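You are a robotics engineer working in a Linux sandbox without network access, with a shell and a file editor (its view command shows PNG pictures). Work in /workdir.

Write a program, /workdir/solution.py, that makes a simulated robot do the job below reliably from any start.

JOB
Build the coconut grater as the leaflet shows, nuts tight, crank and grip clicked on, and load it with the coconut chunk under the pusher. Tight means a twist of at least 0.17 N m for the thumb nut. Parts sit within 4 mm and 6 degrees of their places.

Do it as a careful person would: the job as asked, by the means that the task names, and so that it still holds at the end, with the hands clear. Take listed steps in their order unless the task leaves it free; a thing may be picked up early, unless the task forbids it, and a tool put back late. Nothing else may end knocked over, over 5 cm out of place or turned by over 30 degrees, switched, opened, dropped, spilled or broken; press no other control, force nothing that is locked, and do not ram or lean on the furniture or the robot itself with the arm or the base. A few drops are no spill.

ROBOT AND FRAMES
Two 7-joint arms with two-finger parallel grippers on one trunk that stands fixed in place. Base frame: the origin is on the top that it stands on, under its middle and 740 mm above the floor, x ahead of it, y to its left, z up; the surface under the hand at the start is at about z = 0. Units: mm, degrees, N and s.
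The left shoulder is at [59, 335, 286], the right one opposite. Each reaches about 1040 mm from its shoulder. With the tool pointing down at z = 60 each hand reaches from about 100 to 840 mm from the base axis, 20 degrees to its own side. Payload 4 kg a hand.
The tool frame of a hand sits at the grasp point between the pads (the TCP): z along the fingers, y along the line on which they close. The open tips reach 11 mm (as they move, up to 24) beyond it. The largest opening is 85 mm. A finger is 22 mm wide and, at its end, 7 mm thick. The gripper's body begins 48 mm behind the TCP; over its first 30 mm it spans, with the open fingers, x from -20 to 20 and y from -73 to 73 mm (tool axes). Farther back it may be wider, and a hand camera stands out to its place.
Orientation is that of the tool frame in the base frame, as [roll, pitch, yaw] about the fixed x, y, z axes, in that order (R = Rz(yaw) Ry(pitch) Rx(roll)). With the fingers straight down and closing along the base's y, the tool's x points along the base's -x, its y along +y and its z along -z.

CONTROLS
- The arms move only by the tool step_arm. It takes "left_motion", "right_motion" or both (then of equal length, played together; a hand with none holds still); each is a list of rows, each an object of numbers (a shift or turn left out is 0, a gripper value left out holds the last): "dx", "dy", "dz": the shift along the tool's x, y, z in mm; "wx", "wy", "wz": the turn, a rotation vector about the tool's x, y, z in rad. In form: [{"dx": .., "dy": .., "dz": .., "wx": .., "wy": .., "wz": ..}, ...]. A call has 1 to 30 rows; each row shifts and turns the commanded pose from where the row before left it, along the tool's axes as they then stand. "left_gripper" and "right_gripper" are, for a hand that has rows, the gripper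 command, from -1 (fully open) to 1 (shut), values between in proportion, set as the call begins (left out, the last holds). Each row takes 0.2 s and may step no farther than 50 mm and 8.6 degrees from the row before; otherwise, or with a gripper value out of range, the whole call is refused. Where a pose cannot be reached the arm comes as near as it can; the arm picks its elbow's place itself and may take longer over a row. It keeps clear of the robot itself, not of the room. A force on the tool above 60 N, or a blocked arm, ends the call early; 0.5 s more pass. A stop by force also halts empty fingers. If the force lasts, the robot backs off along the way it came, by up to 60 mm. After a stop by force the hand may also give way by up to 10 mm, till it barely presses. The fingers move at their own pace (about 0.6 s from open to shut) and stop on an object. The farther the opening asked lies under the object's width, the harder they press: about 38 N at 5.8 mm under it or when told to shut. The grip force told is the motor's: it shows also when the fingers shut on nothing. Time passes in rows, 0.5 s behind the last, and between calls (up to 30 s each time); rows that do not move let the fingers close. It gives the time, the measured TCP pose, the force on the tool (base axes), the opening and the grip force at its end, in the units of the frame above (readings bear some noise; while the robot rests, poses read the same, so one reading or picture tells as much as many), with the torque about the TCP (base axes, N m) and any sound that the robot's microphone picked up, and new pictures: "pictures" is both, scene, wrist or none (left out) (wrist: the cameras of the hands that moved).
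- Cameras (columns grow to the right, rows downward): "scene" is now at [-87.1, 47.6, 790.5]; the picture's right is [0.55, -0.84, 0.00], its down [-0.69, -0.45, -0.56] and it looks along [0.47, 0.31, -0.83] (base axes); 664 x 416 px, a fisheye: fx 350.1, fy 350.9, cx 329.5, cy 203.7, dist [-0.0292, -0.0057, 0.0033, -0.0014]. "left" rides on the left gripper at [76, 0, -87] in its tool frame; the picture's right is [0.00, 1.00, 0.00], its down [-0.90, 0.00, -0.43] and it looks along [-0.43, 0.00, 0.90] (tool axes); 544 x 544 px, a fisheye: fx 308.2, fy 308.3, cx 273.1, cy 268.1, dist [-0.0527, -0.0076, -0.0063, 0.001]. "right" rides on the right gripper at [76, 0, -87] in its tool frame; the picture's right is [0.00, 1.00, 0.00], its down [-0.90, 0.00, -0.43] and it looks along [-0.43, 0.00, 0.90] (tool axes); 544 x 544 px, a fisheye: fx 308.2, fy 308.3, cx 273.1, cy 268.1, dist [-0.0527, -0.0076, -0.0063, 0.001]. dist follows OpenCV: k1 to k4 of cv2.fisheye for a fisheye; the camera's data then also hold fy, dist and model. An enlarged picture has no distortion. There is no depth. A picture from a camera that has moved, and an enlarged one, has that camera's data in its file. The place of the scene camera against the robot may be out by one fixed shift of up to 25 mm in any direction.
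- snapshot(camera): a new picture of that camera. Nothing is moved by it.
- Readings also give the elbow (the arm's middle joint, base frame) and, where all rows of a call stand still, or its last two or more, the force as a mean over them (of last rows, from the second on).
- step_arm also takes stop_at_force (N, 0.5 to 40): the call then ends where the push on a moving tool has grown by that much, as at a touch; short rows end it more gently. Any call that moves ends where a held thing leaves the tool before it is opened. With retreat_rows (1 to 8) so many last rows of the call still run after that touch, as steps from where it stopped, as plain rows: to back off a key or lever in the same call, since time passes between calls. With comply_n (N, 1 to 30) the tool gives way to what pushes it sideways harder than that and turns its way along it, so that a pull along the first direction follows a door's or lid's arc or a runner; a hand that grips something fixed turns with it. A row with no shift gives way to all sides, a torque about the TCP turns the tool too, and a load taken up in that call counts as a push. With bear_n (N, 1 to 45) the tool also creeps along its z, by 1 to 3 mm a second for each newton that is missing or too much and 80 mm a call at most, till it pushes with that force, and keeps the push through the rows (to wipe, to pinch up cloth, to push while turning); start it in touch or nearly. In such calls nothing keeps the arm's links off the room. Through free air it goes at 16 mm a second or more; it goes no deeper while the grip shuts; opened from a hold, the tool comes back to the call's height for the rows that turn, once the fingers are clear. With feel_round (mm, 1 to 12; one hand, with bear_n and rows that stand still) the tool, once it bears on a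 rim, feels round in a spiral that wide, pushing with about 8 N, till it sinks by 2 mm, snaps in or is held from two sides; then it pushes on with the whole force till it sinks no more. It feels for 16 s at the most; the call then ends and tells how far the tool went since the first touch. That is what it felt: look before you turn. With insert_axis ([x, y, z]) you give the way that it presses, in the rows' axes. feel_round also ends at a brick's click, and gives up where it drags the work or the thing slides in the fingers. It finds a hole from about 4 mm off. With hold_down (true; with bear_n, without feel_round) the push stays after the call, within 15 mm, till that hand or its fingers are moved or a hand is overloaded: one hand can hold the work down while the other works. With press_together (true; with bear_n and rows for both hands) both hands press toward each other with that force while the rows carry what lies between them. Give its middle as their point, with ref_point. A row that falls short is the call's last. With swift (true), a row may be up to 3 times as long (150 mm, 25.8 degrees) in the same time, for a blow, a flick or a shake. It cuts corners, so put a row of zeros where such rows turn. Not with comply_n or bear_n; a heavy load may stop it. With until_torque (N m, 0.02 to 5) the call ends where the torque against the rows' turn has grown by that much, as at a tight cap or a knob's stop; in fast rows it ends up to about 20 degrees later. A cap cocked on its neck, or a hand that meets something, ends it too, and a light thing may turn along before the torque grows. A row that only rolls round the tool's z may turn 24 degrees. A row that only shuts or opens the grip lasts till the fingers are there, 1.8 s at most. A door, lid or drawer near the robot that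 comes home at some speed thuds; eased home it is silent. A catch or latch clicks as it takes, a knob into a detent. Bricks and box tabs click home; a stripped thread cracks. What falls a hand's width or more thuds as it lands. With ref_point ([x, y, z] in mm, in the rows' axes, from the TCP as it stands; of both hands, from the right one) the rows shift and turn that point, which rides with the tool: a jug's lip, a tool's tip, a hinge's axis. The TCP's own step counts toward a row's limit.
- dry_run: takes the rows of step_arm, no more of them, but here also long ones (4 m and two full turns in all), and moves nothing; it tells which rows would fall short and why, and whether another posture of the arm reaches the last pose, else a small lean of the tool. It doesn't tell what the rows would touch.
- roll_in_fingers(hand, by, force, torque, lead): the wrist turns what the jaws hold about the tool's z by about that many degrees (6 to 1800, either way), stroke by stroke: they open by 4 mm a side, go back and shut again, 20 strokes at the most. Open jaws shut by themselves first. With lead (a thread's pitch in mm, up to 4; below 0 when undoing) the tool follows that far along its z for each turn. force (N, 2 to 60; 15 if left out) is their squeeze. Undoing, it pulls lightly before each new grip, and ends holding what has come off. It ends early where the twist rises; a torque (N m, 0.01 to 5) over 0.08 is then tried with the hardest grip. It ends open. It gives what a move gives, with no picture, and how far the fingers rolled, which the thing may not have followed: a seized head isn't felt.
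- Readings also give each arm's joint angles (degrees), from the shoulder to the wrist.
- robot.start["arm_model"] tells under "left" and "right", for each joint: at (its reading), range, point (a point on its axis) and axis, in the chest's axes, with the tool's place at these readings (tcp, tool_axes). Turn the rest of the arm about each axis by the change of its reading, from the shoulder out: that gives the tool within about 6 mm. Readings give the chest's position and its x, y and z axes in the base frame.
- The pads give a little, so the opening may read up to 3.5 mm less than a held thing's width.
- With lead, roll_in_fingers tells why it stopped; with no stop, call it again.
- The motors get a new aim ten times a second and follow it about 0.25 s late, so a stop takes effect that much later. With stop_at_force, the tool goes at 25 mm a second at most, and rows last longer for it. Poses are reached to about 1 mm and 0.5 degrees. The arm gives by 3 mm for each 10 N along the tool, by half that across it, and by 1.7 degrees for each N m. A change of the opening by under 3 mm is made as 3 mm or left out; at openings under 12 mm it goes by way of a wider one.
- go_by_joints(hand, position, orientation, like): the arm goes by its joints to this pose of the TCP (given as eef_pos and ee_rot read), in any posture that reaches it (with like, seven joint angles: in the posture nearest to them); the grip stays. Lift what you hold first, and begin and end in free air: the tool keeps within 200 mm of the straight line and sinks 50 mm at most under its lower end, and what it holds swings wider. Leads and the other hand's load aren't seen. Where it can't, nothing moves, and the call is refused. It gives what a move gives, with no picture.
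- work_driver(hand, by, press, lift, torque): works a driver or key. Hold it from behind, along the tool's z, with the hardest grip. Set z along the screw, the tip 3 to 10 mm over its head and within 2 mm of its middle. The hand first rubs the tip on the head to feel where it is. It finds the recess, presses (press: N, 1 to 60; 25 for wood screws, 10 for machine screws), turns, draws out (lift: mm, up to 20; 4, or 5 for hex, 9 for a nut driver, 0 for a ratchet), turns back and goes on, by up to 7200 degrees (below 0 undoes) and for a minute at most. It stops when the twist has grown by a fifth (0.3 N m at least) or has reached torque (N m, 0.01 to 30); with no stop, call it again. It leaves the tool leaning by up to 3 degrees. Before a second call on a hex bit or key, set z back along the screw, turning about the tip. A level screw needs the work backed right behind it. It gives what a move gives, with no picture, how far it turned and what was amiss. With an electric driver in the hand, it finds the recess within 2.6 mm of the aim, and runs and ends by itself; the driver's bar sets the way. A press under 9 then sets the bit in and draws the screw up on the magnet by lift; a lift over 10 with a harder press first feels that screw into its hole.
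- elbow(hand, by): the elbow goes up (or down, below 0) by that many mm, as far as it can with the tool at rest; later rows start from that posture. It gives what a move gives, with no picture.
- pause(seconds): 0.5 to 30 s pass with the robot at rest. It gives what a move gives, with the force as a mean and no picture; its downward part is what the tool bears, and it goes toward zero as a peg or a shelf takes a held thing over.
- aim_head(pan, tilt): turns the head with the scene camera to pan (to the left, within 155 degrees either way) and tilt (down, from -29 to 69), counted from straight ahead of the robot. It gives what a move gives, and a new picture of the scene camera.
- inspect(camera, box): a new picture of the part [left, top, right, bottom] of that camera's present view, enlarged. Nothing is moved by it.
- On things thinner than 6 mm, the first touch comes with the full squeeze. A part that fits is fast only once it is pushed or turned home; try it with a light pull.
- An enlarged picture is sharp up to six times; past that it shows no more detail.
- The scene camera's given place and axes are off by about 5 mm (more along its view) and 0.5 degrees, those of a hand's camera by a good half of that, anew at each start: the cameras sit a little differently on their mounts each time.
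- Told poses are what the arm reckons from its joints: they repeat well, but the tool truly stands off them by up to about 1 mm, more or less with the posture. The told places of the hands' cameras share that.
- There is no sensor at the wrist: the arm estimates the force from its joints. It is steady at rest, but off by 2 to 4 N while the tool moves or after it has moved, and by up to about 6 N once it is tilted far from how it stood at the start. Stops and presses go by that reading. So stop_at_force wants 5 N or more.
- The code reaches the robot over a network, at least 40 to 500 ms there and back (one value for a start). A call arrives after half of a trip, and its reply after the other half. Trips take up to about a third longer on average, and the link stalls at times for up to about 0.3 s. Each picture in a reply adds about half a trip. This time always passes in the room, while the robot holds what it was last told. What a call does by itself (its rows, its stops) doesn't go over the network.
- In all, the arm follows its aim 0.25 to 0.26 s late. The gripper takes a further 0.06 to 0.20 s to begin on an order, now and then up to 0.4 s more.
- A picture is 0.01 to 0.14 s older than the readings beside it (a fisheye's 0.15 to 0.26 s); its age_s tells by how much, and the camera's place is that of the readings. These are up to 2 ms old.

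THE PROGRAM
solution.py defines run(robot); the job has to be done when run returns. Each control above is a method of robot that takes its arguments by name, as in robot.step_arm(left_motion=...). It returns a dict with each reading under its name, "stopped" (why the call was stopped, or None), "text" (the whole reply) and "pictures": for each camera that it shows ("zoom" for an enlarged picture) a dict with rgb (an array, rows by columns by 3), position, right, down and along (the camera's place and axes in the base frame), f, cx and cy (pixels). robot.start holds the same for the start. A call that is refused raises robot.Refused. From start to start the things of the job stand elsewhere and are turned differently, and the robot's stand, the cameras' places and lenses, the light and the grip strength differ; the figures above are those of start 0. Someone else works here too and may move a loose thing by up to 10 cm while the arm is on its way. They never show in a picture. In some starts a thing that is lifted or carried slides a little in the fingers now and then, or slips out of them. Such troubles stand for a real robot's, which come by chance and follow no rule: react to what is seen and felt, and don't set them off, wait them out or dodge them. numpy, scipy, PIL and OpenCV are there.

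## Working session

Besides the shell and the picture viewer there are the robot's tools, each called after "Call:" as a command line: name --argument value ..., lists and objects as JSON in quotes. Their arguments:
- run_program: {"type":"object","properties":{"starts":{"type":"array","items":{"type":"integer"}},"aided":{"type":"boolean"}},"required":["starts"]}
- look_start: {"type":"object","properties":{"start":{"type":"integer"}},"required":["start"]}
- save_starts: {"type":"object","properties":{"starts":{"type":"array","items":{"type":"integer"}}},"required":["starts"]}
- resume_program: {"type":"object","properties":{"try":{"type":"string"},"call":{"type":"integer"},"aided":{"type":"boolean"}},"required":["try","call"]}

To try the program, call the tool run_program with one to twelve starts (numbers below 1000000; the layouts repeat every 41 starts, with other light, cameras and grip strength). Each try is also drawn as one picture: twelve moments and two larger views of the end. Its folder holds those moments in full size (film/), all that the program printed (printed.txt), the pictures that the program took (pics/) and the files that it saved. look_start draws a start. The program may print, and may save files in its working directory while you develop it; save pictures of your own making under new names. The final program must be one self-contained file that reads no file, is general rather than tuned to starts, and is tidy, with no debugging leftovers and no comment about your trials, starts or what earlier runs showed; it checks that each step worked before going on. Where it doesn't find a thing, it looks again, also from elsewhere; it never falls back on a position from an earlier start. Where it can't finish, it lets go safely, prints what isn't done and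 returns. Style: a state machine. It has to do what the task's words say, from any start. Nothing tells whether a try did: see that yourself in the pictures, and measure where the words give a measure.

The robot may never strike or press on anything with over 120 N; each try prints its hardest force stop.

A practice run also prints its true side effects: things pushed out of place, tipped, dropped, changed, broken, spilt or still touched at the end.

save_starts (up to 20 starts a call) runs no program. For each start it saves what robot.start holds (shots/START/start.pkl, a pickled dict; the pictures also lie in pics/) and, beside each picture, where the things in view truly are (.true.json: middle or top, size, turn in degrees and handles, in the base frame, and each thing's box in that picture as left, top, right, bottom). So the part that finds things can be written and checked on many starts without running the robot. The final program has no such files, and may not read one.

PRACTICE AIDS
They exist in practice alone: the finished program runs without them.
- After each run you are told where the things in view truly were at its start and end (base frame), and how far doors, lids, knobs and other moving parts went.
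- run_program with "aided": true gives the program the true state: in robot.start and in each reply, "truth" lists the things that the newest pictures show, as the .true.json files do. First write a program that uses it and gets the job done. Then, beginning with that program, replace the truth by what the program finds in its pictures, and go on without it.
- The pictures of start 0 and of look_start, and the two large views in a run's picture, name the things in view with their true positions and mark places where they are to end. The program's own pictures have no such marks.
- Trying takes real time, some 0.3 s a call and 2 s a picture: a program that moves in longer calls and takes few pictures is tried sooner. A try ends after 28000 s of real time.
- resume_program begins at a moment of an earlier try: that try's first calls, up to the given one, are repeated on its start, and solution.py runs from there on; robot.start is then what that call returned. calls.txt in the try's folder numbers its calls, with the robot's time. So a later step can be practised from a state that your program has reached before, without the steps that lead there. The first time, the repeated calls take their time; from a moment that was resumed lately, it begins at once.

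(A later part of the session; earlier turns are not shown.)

```bash
cd /workdir; ls -la . src dev runs; wc -l src/*.py
```

```text
.:
total 44
drwxr-xr-x  8 agent agent 4096 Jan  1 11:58 .
drwxr-xr-x 22 root  root  4096 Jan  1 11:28 ..
drwxr-xr-x  2 agent agent 4096 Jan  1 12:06 dev
drwxr-xr-x  2 agent agent 4096 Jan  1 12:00 pics
drwxr-xr-x  7 agent agent 4096 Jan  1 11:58 runs
drwxr-xr-x 14 agent agent 4096 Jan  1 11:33 shots
-rw-r--r--  1 agent agent 7787 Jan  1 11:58 solution.py
drwxr-xr-x  2 agent agent 4096 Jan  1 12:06 src
drwxr-xr-x  3 agent agent 4096 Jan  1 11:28 start0

dev:
total 100
drwxr-xr-x 2 agent agent  4096 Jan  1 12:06 .
drwxr-xr-x 8 agent agent  4096 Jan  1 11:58 ..
-rw-r--r-- 1 agent agent  3332 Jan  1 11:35 base.py
-rw-r--r-- 1 agent agent 16856 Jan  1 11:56 dims.pkl
-rw-r--r-- 1 agent agent  5762 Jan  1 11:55 dims.py
-rw-r--r-- 1 agent agent 17111 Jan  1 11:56 dims2.pkl
-rw-r--r-- 1 agent agent  2181 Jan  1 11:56 fit2.py
-rw-r--r-- 1 agent agent  3299 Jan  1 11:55 fitdims.py
-rw-r--r-- 1 agent agent  2105 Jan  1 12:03 fitfinger.py
-rw-r--r-- 1 agent agent  2360 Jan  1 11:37 kin.py
-rw-r--r-- 1 agent agent   927 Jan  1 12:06 load.py
-rw-r--r-- 1 agent agent  1040 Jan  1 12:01 ortho.py
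-rw-r--r-- 1 agent agent   454 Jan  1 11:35 t1.py
-rw-r--r-- 1 agent agent  2290 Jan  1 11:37 t2.py
-rw-r--r-- 1 agent agent  2095 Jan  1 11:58 t3.py
-rw-r--r-- 1 agent agent  1319 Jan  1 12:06 t4.py

runs:
total 28
drwxr-xr-x 7 agent agent 4096 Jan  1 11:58 .
drwxr-xr-x 8 agent agent 4096 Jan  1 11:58 ..
drwxr-xr-x 4 agent agent 4096 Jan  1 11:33 002_start0
drwxr-xr-x 4 agent agent 4096 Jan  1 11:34 003_start0
drwxr-xr-x 4 agent agent 4096 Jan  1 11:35 004_start0
drwxr-xr-x 4 agent agent 4096 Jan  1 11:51 005_start0
drwxr-xr-x 4 agent agent 4096 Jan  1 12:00 006_start0

src:
total 52
drwxr-xr-x 2 agent agent  4096 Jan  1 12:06 .
drwxr-xr-x 8 agent agent  4096 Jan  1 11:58 ..
-rw-r--r-- 1 agent agent  2265 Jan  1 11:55 a_geom.py
-rw-r--r-- 1 agent agent  6385 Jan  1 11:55 b_shapes.py
-rw-r--r-- 1 agent agent 11081 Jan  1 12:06 c_parts.py
-rw-r--r-- 1 agent agent 11096 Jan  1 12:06 d_view.py
-rw-r--r-- 1 agent agent  8059 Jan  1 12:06 e_room.py
   90 src/a_geom.py
  136 src/b_shapes.py
  217 src/c_parts.py
  213 src/d_view.py
  141 src/e_room.py
  797 total
```

```bash
cd /workdir; cat src/a_geom.py src/b_shapes.py
```

```text
import math
from dataclasses import dataclass, field

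import cv2
import numpy as np
from scipy.spatial import ConvexHull
from scipy.spatial.transform import Rotation

# ----------------------------------------------------------------------------
# Poses are 4 x 4 matrices; lengths are in mm, angles in degrees.
# ----------------------------------------------------------------------------

X, Y, Z = np.eye(3)


def unit(v):
    v = np.asarray(v, float)
    return v / np.maximum(np.linalg.norm(v, axis=-1, keepdims=True), 1e-12)


def pose(position=(0, 0, 0), rotation=None):
    T = np.eye(4)
    T[:3, 3] = position
    if rotation is not None:
        T[:3, :3] = rotation
    return T


def shift(x=0.0, y=0.0, z=0.0):
    return pose((x, y, z))


def turn(axis, degrees):
    return pose(rotation=Rotation.from_rotvec(unit(axis) * math.radians(degrees)).as_matrix())


def inverse(T):
    return pose(-T[:3, :3].T @ T[:3, 3], T[:3, :3].T)


def apply(T, points):
    return np.asarray(points, float) @ T[:3, :3].T + T[:3, 3]


def moved(T, offset):
    return pose(T[:3, 3] + offset, T[:3, :3])


def from_twist(twist):
    return pose(twist[:3], Rotation.from_rotvec(twist[3:]).as_matrix())


def to_twist(T):
    return np.concatenate([T[:3, 3], Rotation.from_matrix(T[:3, :3]).as_rotvec()])


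def gap(A, B):
    """Distance and angle between two poses."""
    twist = to_twist(inverse(A) @ B)
    return np.linalg.norm(twist[:3]), math.degrees(np.linalg.norm(twist[3:]))


def angle_between(a, b):
    return math.degrees(math.acos(np.clip(unit(a) @ unit(b), -1, 1)))


def heading(v):
    return math.degrees(math.atan2(v[1], v[0]))


def wrap(degrees):
    return (degrees + 180) % 360 - 180


def swing(a, b):
    """The least turn that takes direction a to direction b."""
    return turn(np.cross(a, b) + 1e-9 * X, angle_between(a, b))


def tool_pose(position, fingers, camera_side):
    """A tool pose from the way its fingers point and the side that its camera is on."""
    z = unit(fingers)
    x = unit(np.asarray(camera_side, float) - z * (z @ camera_side))
    return pose(position, np.column_stack([x, np.cross(z, x), z]))


def level(degrees):
    return np.array([math.cos(math.radians(degrees)), math.sin(math.radians(degrees)), 0.0])


# ----------------------------------------------------------------------------
# Shapes: triangle meshes with the edges that a camera can see.
# ----------------------------------------------------------------------------

@dataclass
class Piece:
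    vertices: np.ndarray
    faces: np.ndarray
    lines: list = field(default_factory=list)

    def placed(self, T):
        lines = [(apply(T, a), apply(T, b), T[:3, :3] @ n) for a, b, n in self.lines]
        return Piece(apply(T, self.vertices), self.faces, lines)


def loft(rings):
    """A closed skin over rings of equally many points."""
    rings = np.array(rings, float)
    count, size = rings.shape[:2]
    i, j = np.mgrid[:count - 1, :size].reshape(2, -1)
    a, b = i * size + j, i * size + (j + 1) % size
    faces = np.concatenate([np.stack([a, b, b + size], 1), np.stack([a, b + size, a + size], 1)])
    vertices = rings.reshape(-1, 3)
    same = np.linalg.norm(vertices[:, None] - vertices, axis=2).__lt__(1e-6).argmax(1)
    faces = same[faces]
    faces = faces[(faces != np.roll(faces, 1, 1)).all(1)]
    return Piece(vertices, faces if np.linalg.det(vertices[faces]).sum() > 0 else faces[:, ::-1])


def lathe(profile, sides=32):
    """Turns (radius, z) points about z; with four sides the radius is half the square's width."""
    t = (np.arange(sides) + 0.5) * 2 * np.pi / sides
    scale = math.sqrt(2) if sides == 4 else 1.0
    return loft([np.stack([r * scale * np.cos(t), r * scale * np.sin(t), np.full(sides, z)], 1)
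                 for r, z in profile])


def block(low, high, rounding=0.0):
    middle, half = np.add(high, low) / 2, np.subtract(high, low) / 2
    if not rounding:
        cube = lathe([(0, -1), (1, -1), (1, 1), (0, 1)], 4)
        return Piece(middle + cube.vertices * half, cube.faces)
    ball = unit([(i, j, k) for i in range(5) for j in range(5) for k in range(5) if i + j + k == 4])
    signs = np.array([(i, j, k) for i in (-1, 1) for j in (-1, 1) for k in (-1, 1)])
    pattern = (signs[:, None] * (3 + ball)).reshape(-1, 3)
    hull = ConvexHull(pattern)
    faces = hull.simplices.copy()
    inward = np.linalg.det(pattern[faces]) < 0
    faces[inward] = faces[inward, ::-1]
    core = half - rounding
    lines = []
    for corner in signs:
        for axis in np.eye(3)[corner > 0]:
            normal = unit(corner * (1 - axis))
            lines.append((middle + corner * core + rounding * normal,
                          middle + (corner - 2 * axis) * core + rounding * normal, normal))
    return Piece(middle + (signs[:, None] * (core + rounding * ball)).reshape(-1, 3), faces, lines)


def arch(inner, outer, x0, x1):
    """A wall between two (y, z) outlines, from x0 to x1."""
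    rings = [np.array([(x0, *a), (x1, *a), (x1, *b), (x0, *b)]) for a, b in zip(inner, outer)]
    return loft([np.tile(rings[0].mean(0), (4, 1)), *rings, np.tile(rings[-1].mean(0), (4, 1))])


def mark(centre, normal, radius):
    """A circle drawn on a surface: the rim of a hole."""
    T = pose(centre) @ swing(Z, normal)
    points = apply(T, [radius * level(a) for a in range(0, 361, 20)])
    lines = [(a, b, unit(normal)) for a, b in zip(points, points[1:])]
    return Piece(np.zeros((0, 3)), np.zeros((0, 3), int), lines)


def unhidden(points, eye, triangles):
    """Tells which points no triangle hides from the eye."""
    seen = np.ones(len(points), bool)
    if not len(points) or not len(triangles):
        return seen
    a, b, c = (triangles - eye).transpose(1, 0, 2)
    volume = np.einsum('ij,ij->i', a, np.cross(b, c))
    a, b, c, volume = (v[volume < 0] for v in (a, b, c, volume))
    rays = points - eye
    rays = (rays * (1 - 0.6 / np.linalg.norm(rays, axis=1, keepdims=True))).astype(np.float32)
    sides = [rays @ (np.cross(p, q) / volume[:, None]).T.astype(np.float32) for p, q in ((a, b), (b, c), (c, a))]
    inside = (sides[0] >= 0) & (sides[1] >= 0) & (sides[2] >= 0) & (sides[0] + sides[1] + sides[2] > 1)
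    return ~inside.any(1)


class Shape:
    CREASE = math.cos(math.radians(32))

    def __init__(self, pieces):
        ends, normals, marked = [], [], []
        for piece in pieces:
            v, f = piece.vertices, piece.faces
            face_normals = unit(np.cross(v[f[:, 1]] - v[f[:, 0]], v[f[:, 2]] - v[f[:, 0]]))
            sides = {}
            for face, n in zip(f.tolist(), face_normals):
                for k in range(3):
                    sides.setdefault(tuple(sorted((face[k], face[k - 1]))), []).append(n)
            for (i, j), n in sides.items():
                ends.append((v[i], v[j]))
                normals.append((n[0], n[-1]))
                marked.append(False)
            for a, b, n in piece.lines:
                ends.append((a, b))
                normals.append((n, n))
                marked.append(True)
        self.ends, self.normals, self.marked = np.array(ends), np.array(normals), np.array(marked)
        self.bend = np.einsum('ij,ij->i', self.normals[:, 0], self.normals[:, 1])
        self.lengths = np.linalg.norm(self.ends[:, 1] - self.ends[:, 0], axis=1)
        self.triangles = np.concatenate([p.vertices[p.faces] for p in pieces])
        self.corners = np.unique(self.triangles.reshape(-1, 3).round(2), axis=0)
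        self.low, self.high = self.corners.min(0), self.corners.max(0)
        self.middle = (self.low + self.high) / 2
        self.radius = np.linalg.norm(self.corners - self.middle, axis=1).max()

    def outline(self, eye, count):
        """About count points on the edges seen from the eye: points, directions, on the silhouette."""
        facing = np.einsum('ikj,ij->ik', self.normals, unit(eye - self.ends.mean(1)))
        front = facing > 0
        silhouette = (front[:, 0] != front[:, 1]) & (self.bend < 0.9999)
        inner = front.all(1) & ((self.bend < self.CREASE) | (self.marked & (facing[:, 0] > 0.3)))
        edges = np.flatnonzero(silhouette | inner)
        run = np.cumsum(self.lengths[edges])
        along = (np.arange(count) + 0.5) * run[-1] / count
        k = np.searchsorted(run, along)
        edges = edges[k]
        t = (run[k] - along) / self.lengths[edges]
        a, b = self.ends[edges, 0], self.ends[edges, 1]
        points = a + t[:, None] * (b - a)
        seen = unhidden(points, eye, self.triangles)
        self.last_samples = edges[seen], t[seen]
        return points[seen], unit(b - a)[seen], silhouette[edges][seen]
```

```bash
cd /workdir; cat src/c_parts.py
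```

```text
# ----------------------------------------------------------------------------
# The gripper and the parts of the kit, each in a frame of its own.
# ----------------------------------------------------------------------------

OPEN = 85.0


def tip_reach(width):
    """How far beyond the TCP the finger tips are at this opening."""
    return 24.2 - 57.15 * (1 - math.sqrt(1 - ((width / 2 - 5.6) / 57.15) ** 2))


def pads(width):
    tip = tip_reach(width)
    side = [(11, tip - 37.5)] + [(6 + 5 * math.cos(a), tip - 5 + 5 * math.sin(a)) for a in np.linspace(0, np.pi / 2, 5)]
    side += [(-x, z) for x, z in side[::-1]]
    pieces = []
    for sign in (1, -1):
        inner, outer = sign * (width / 2 + 0.2), sign * (width / 2 + 6.85)
        pieces.append(loft([[(0, inner, tip - 15)] * len(side), [(x, inner, z) for x, z in side],
                            [(x, outer, z) for x, z in side], [(0, outer, tip - 15)] * len(side)]))
    return pieces


def linkage(width):
    """Triangles round all of the gripper but its pads: what it hides from its own camera."""
    tip, face = tip_reach(width), width / 2
    pieces = [block((-20, -42, -100), (20, 42, -48))]
    for sign in (1, -1):
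        sections = [(8, face + 7, face + 14, tip - 6), (9, face + 7, face + 14, tip - 37),
                    (15, face - 1, face + 31, tip - 39), (20, 5, 72, -78)]
        rings = [[(x, sign * a, z), (-x, sign * a, z), (-x, sign * b, z), (x, sign * b, z)] for x, a, b, z in sections]
        pieces.append(loft([[np.mean(rings[0], 0)] * 4, *rings, [np.mean(rings[-1], 0)] * 4]))
    return np.concatenate([p.vertices[p.faces] for p in pieces])


def hand_spheres(width):
    """Spheres (x, y, z, radius) in the tool frame that cover the hand, with a little room to spare."""
    tip, face = tip_reach(width), width / 2
    balls = []
    for s in (1, -1):
        balls += [(x, s * (face + 3.5), tip - back, 3.6) for x in (-7.2, 0, 7.2) for back in (3.8, 12, 22, 33)]
        balls += [(0, s * (face + 7), tip - back, 7.5) for back in (13, 22, 32)]
        knuckle, elbow = np.array([face + 21, tip - 46]), np.array([58 + face * 0.1, -72 - face * 0.35])
        for x in (-6, 6):
            balls.append((x, s * (face + 7), tip - 44, 9))
            balls += [(x, s * y, z, 10.5) for y, z in np.linspace(knuckle, elbow, 4)]
        balls += [(0, s * 22, -68, 22), (0, s * 24, -90, 25), (64, s * 24, -158, 28)]
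    balls += [(0, 0, -68, 22), (0, 0, -120, 42), (0, 0, -155, 46), (-38, 0, -105, 26),
              (88, 0, -104, 25), (55, 0, -116, 16), (64, 0, -158, 28)]
    return np.array(balls)


@dataclass
class Grasp:
    tool: np.ndarray
    width: float
    opening: float
    cost: float


def grasps(point, fingers, closing, width, depth, tilts=(0,), spare=14.0, cost=0.0, best_tilt=0.0, best_side=0):
    """Grasps that put a point of the part between the pads, depth mm from their tips.

    The tool is tilted about the closing line, and its camera is on either side.
    """
    found = []
    for tilt in tilts:
        z = turn(closing, tilt)[:3, :3] @ fingers
        tip = np.add(point, z * (depth - 6 * abs(math.sin(math.radians(tilt)))))
        for side in (1, -1):
            tool = tool_pose(tip - z * tip_reach(width), z, side * np.cross(closing, z))
            price = cost + (abs(tilt - best_tilt) / 20) ** 1.5 + (1.5 if side == -best_side else 0)
            found.append(Grasp(tool, width, min(width + spare, OPEN), price))
    return found


def shaft_grasps():
    """The drum's shaft, held aslant with a corner of the pads next to the collar."""
    found = []
    for tilt, cost in ((45, 0), (35, 0.6), (55, 0.3), (65, 1.0), (25, 2.0), (75, 2.5)):
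        z = turn(Y, tilt)[:3, :3] @ -Z
        x = np.cross(Y, z)
        corner = np.array([0, 0, 75.3]) - 6 * x * np.sign(-x[2])
        for side in (1, -1):
            found.append(Grasp(tool_pose(corner + z * (5 - tip_reach(12)), z, side * x), 12, 32, cost))
    return found


def about_z(count):
    return [turn(Z, 360 * k / count) for k in range(count)]


def half_circle(radius, z, side):
    t = np.linspace(0, np.pi, 17)
    return np.stack([radius * np.cos(t), z + side * radius * np.sin(t)], 1)


def housing(z, side):
    """The half pipe of the cradle or the hood, with its notched end wall."""
    notch = ([(7, z + side * 6.5 * k / 4) for k in range(4)] + [(7 - 14 * k / 8, z + side * 6.5) for k in range(9)]
             + [(-7, z + side * 6.5 * k / 4) for k in (3, 2, 1, 0)])
    outer = half_circle(32, z, side)
    return [arch(half_circle(25.7, z, side), outer, -28, 22), arch(notch, outer, 22, 28)]


def tube(inner, outer, bottom, top, sides):
    return lathe([(inner, bottom), (outer, bottom), (outer, top), (inner, top), (inner, bottom)], sides)


def box(low, high):
    return np.add(high, low) / 2, np.subtract(high, low) / 2, 0.0


def rod(radius, bottom, top, x=0.0, y=0.0):
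    return np.array([x, y, (bottom + top) / 2]), np.array([radius, radius, (top - bottom) / 2]), radius


@dataclass
class Kind:
    """A kind of part: its looks, its solids, how it rests on the table and how it may be held."""
    label: str
    colour: str
    shape: Shape
    solids: list
    symmetries: list
    grasps: list = field(default_factory=list)
    rests: list = field(default_factory=lambda: [np.eye(4)])
    turned: bool = False


def make_kinds():
    both = (1, -1)
    leans = (0, 15, -15, 30, -30)
    kinds = {
        'base': Kind(
            'base', 'green',
            Shape([block((-95, -60, 0), (95, 60, 14), 3), tube(14.5, 21.5, 14, 44.2, 4).placed(shift(40)),
                   tube(29, 31.8, 14, 18.3, 32).placed(shift(-33)), *(mark((40, s * 21.5, 30), s * Y, 3.5) for s in both)]),
            [box((-95, -60, 0), (95, 60, 14)), box((18.5, -21.5, 14), (61.5, 21.5, 44)), rod(32, 14, 18.5, -33)],
            about_z(1)),
        'bowl': Kind(
            'catch bowl', 'white',
            Shape([lathe([(0, 0), (26.4, 0), (26.4, 5), (37.3, 15), (40.8, 27), (43.2, 41.3), (40.1, 41.3),
                          (37.8, 27), (34.3, 16), (22.6, 3.1), (0, 3.1)], 40)]),
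            [rod(27, 0, 8), rod(39, 8, 22), rod(43.3, 22, 41.5)], about_z(12),
            grasps((39.6, 0, 34), turn(Y, 10)[:3, :3] @ -Z, turn(Y, 10)[:3, :3] @ X, 4, 8, (0, 15, -15), spare=18),
            turned=True),
        'post': Kind(
            'post', 'steel',
            Shape([lathe([(0, 0), (12.5, 0), (13.95, 2), (13.95, 85), (9, 85), (9, 99), (7, 101), (0, 101)], 4),
                   *(mark((0, s * 13.95, 16), s * Y, 4) for s in both)]),
            [box((-14, -14, 0), (14, 14, 85)), box((-9, -9, 85), (9, 9, 101))], about_z(2),
            [g for closing in (X, Y) for g in grasps((0, 0, 74), -Z, closing, 28, 10, leans + (45, -45))]),
        'pin': Kind(
            'lock pin', 'brass',
            Shape([block((-9, -9, 0), (9, 9, 20), 1.5), lathe([(0, 0), (3, 0), (3, -46), (1.2, -51), (0, -51)], 20)]),
            [box((-9, -9, 0), (9, 9, 20)), rod(3, -51, 0)], about_z(4),
            grasps((0, 0, 13.5), -Y, X, 18, 7, (0, 15, 30, 45), best_tilt=20, best_side=-1),
            [shift(0, 0, 9) @ turn(X, 90)]),
        'cradle': Kind(
            'drum cradle', 'green',
            Shape([*housing(49.5, -1), block((-16.6, -16.6, 0), (16.6, 16.6, 21)),
                   block((-12.1, 29, 42.3), (12.1, 66.1, 49.3), 0.8), block((-12.1, -66.1, 42.3), (12.1, -29, 49.3), 0.8),
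                   *(lathe([(0, 49.3), (3, 49.3), (3, 68.8), (2, 69.8), (0, 69.8)], 16).placed(shift(0, s * 56)) for s in both)]),
            [box((-28, -32, 18), (28, 32, 49.5)), box((-17, -17, 0), (17, 17, 18)), box((-12, -66, 42), (12, 66, 49.5)),
             *(rod(3, 49, 70, 0, s * 56) for s in both)], about_z(1),
            grasps((0, 0, 49.5), -Z, X, 56, 34.5, (0,), spare=16)
            + grasps((0, 0, 49.5), -Z, X, 56, 36, (15, -15, 28, -28), spare=16)),
        'drum': Kind(
            'grater drum', 'steel',
            Shape([lathe([(0, 0), (25.1, 0), (25.1, 53.1), (6, 53.1), (6, 65.3), (10.6, 65.3), (10.6, 68.8), (6, 68.8),
                          (6, 90.2), (4.3, 92.5), (0, 92.5)])]),
            [rod(25, 0, 53), rod(10.6, 65, 69), rod(6, 53, 92.5)], about_z(24), shaft_grasps(), turned=True),
        'hood': Kind(
            'feed hood', 'green',
            Shape([*housing(0, 1), tube(17.2, 20.7, 24, 77.8, 4),
                   block((-12.1, 29, 0.2), (12.1, 66.1, 7.8), 0.8), block((-12.1, -66.1, 0.2), (12.1, -29, 7.8), 0.8),
                   *(mark((0, s * 56, 7.8), Z, 3.7) for s in both)]),
            [box((-28, -32, 0), (28, 32, 18)), box((-28, -26, 18), (28, 26, 32)), box((-21, -21, 32), (21, 21, 78)),
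             box((-12, -66, 0), (12, 66, 8))], about_z(1),
            [g for closing in (X, Y) for g in grasps((0, 0, 62), -Z, closing, 41.5, 12, leans)]),
        'nut': Kind(
            'thumb nut', 'brass',
            Shape([lathe([(3.3, 0), (8, 0), (8, 12.6), (12.2, 12.6), (12.2, 23.8), (4.3, 23.8), (3.3, 22.7), (3.3, 0)])]),
            [rod(8, 0, 12.6), rod(12.4, 12.6, 24)], about_z(12), grasps((0, 0, 18), -Z, X, 24, 8)[:1], turned=True),
        'crank': Kind(
            'crank', 'steel',
            Shape([lathe([(0, 12), (6.2, 12), (6.2, 1.3), (7.8, 0), (12.1, 0), (12.1, 16.2), (10.9, 17.4), (0, 17.4)]),
                   block((9, -8, 0.2), (78, 8, 8.2), 1.2),
                   lathe([(0, 8.2), (4, 8.2), (4, 29.8), (2.6, 31.4), (0, 31.4)], 20).placed(shift(70))]),
            [rod(12, 0, 17.5), box((9, -8, 0), (78, 8, 8.3)), rod(4, 8, 31.5, 70)], about_z(1),
            [g for up in both for g in grasps((0, 0, 21), -up * Y, up * X, 24, 10, (0, 15, 30), best_tilt=15, best_side=-1)],
            [shift(0, 0, 12) @ turn(Y, 2.9) @ turn(X, s * 90) for s in both]),
        'grip': Kind(
            'crank grip', 'wood',
            Shape([lathe([(0, 20), (4.3, 20), (4.3, 1.5), (5.9, 0), (10.1, 0), (10.6, 0.5), (10.6, 26), (12.1, 36.4),
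                          (9.2, 44.4), (8, 45.2), (0, 45.2)]),
                   *(Piece(np.zeros((0, 3)), np.zeros((0, 3), int), [(10.65 * level(a) + 26 * Z, 10.65 * level(a + 15) + 26 * Z, level(a + 7.5))])
                     for a in range(0, 360, 15))]),
            [rod(11, 0, 28), rod(12, 28, 45)], about_z(24),
            grasps((0, 0, 14.5), -Y, X, 21, 8.5, (15, 30, 45), best_tilt=30, best_side=-1),
            [shift(0, 0, 10.5) @ turn(X, 87.7)], turned=True),
        'chunk': Kind(
            'coconut chunk', 'nut meat',
            Shape([block((-11.9, -11.9, 0), (11.9, 11.9, 20.8), 2), block((-11.9, -11.9, 20.8), (11.9, 11.9, 23.6), 1.2)]),
            [box((-12, -12, 0), (12, 12, 24))], about_z(4), grasps((0, 0, 20), -Z, X, 24, 5, (0, 15, -15))[::2]),
        'pusher': Kind(
            'pusher', 'wood',
            Shape([block((-16, -16, 0), (16, 16, 39.8)),
                   lathe([(0, 39.8), (8, 39.8), (8, 51), (14, 54), (14, 64), (8, 69), (0, 69)])]),
            [box((-16, -16, 0), (16, 16, 40)), rod(14, 40, 69)], about_z(4),
            grasps((0, 0, 40), -Z, X, 32, 7.5, (0, 15, -15, 30, -30))[::2]),
    }
    return kinds
```

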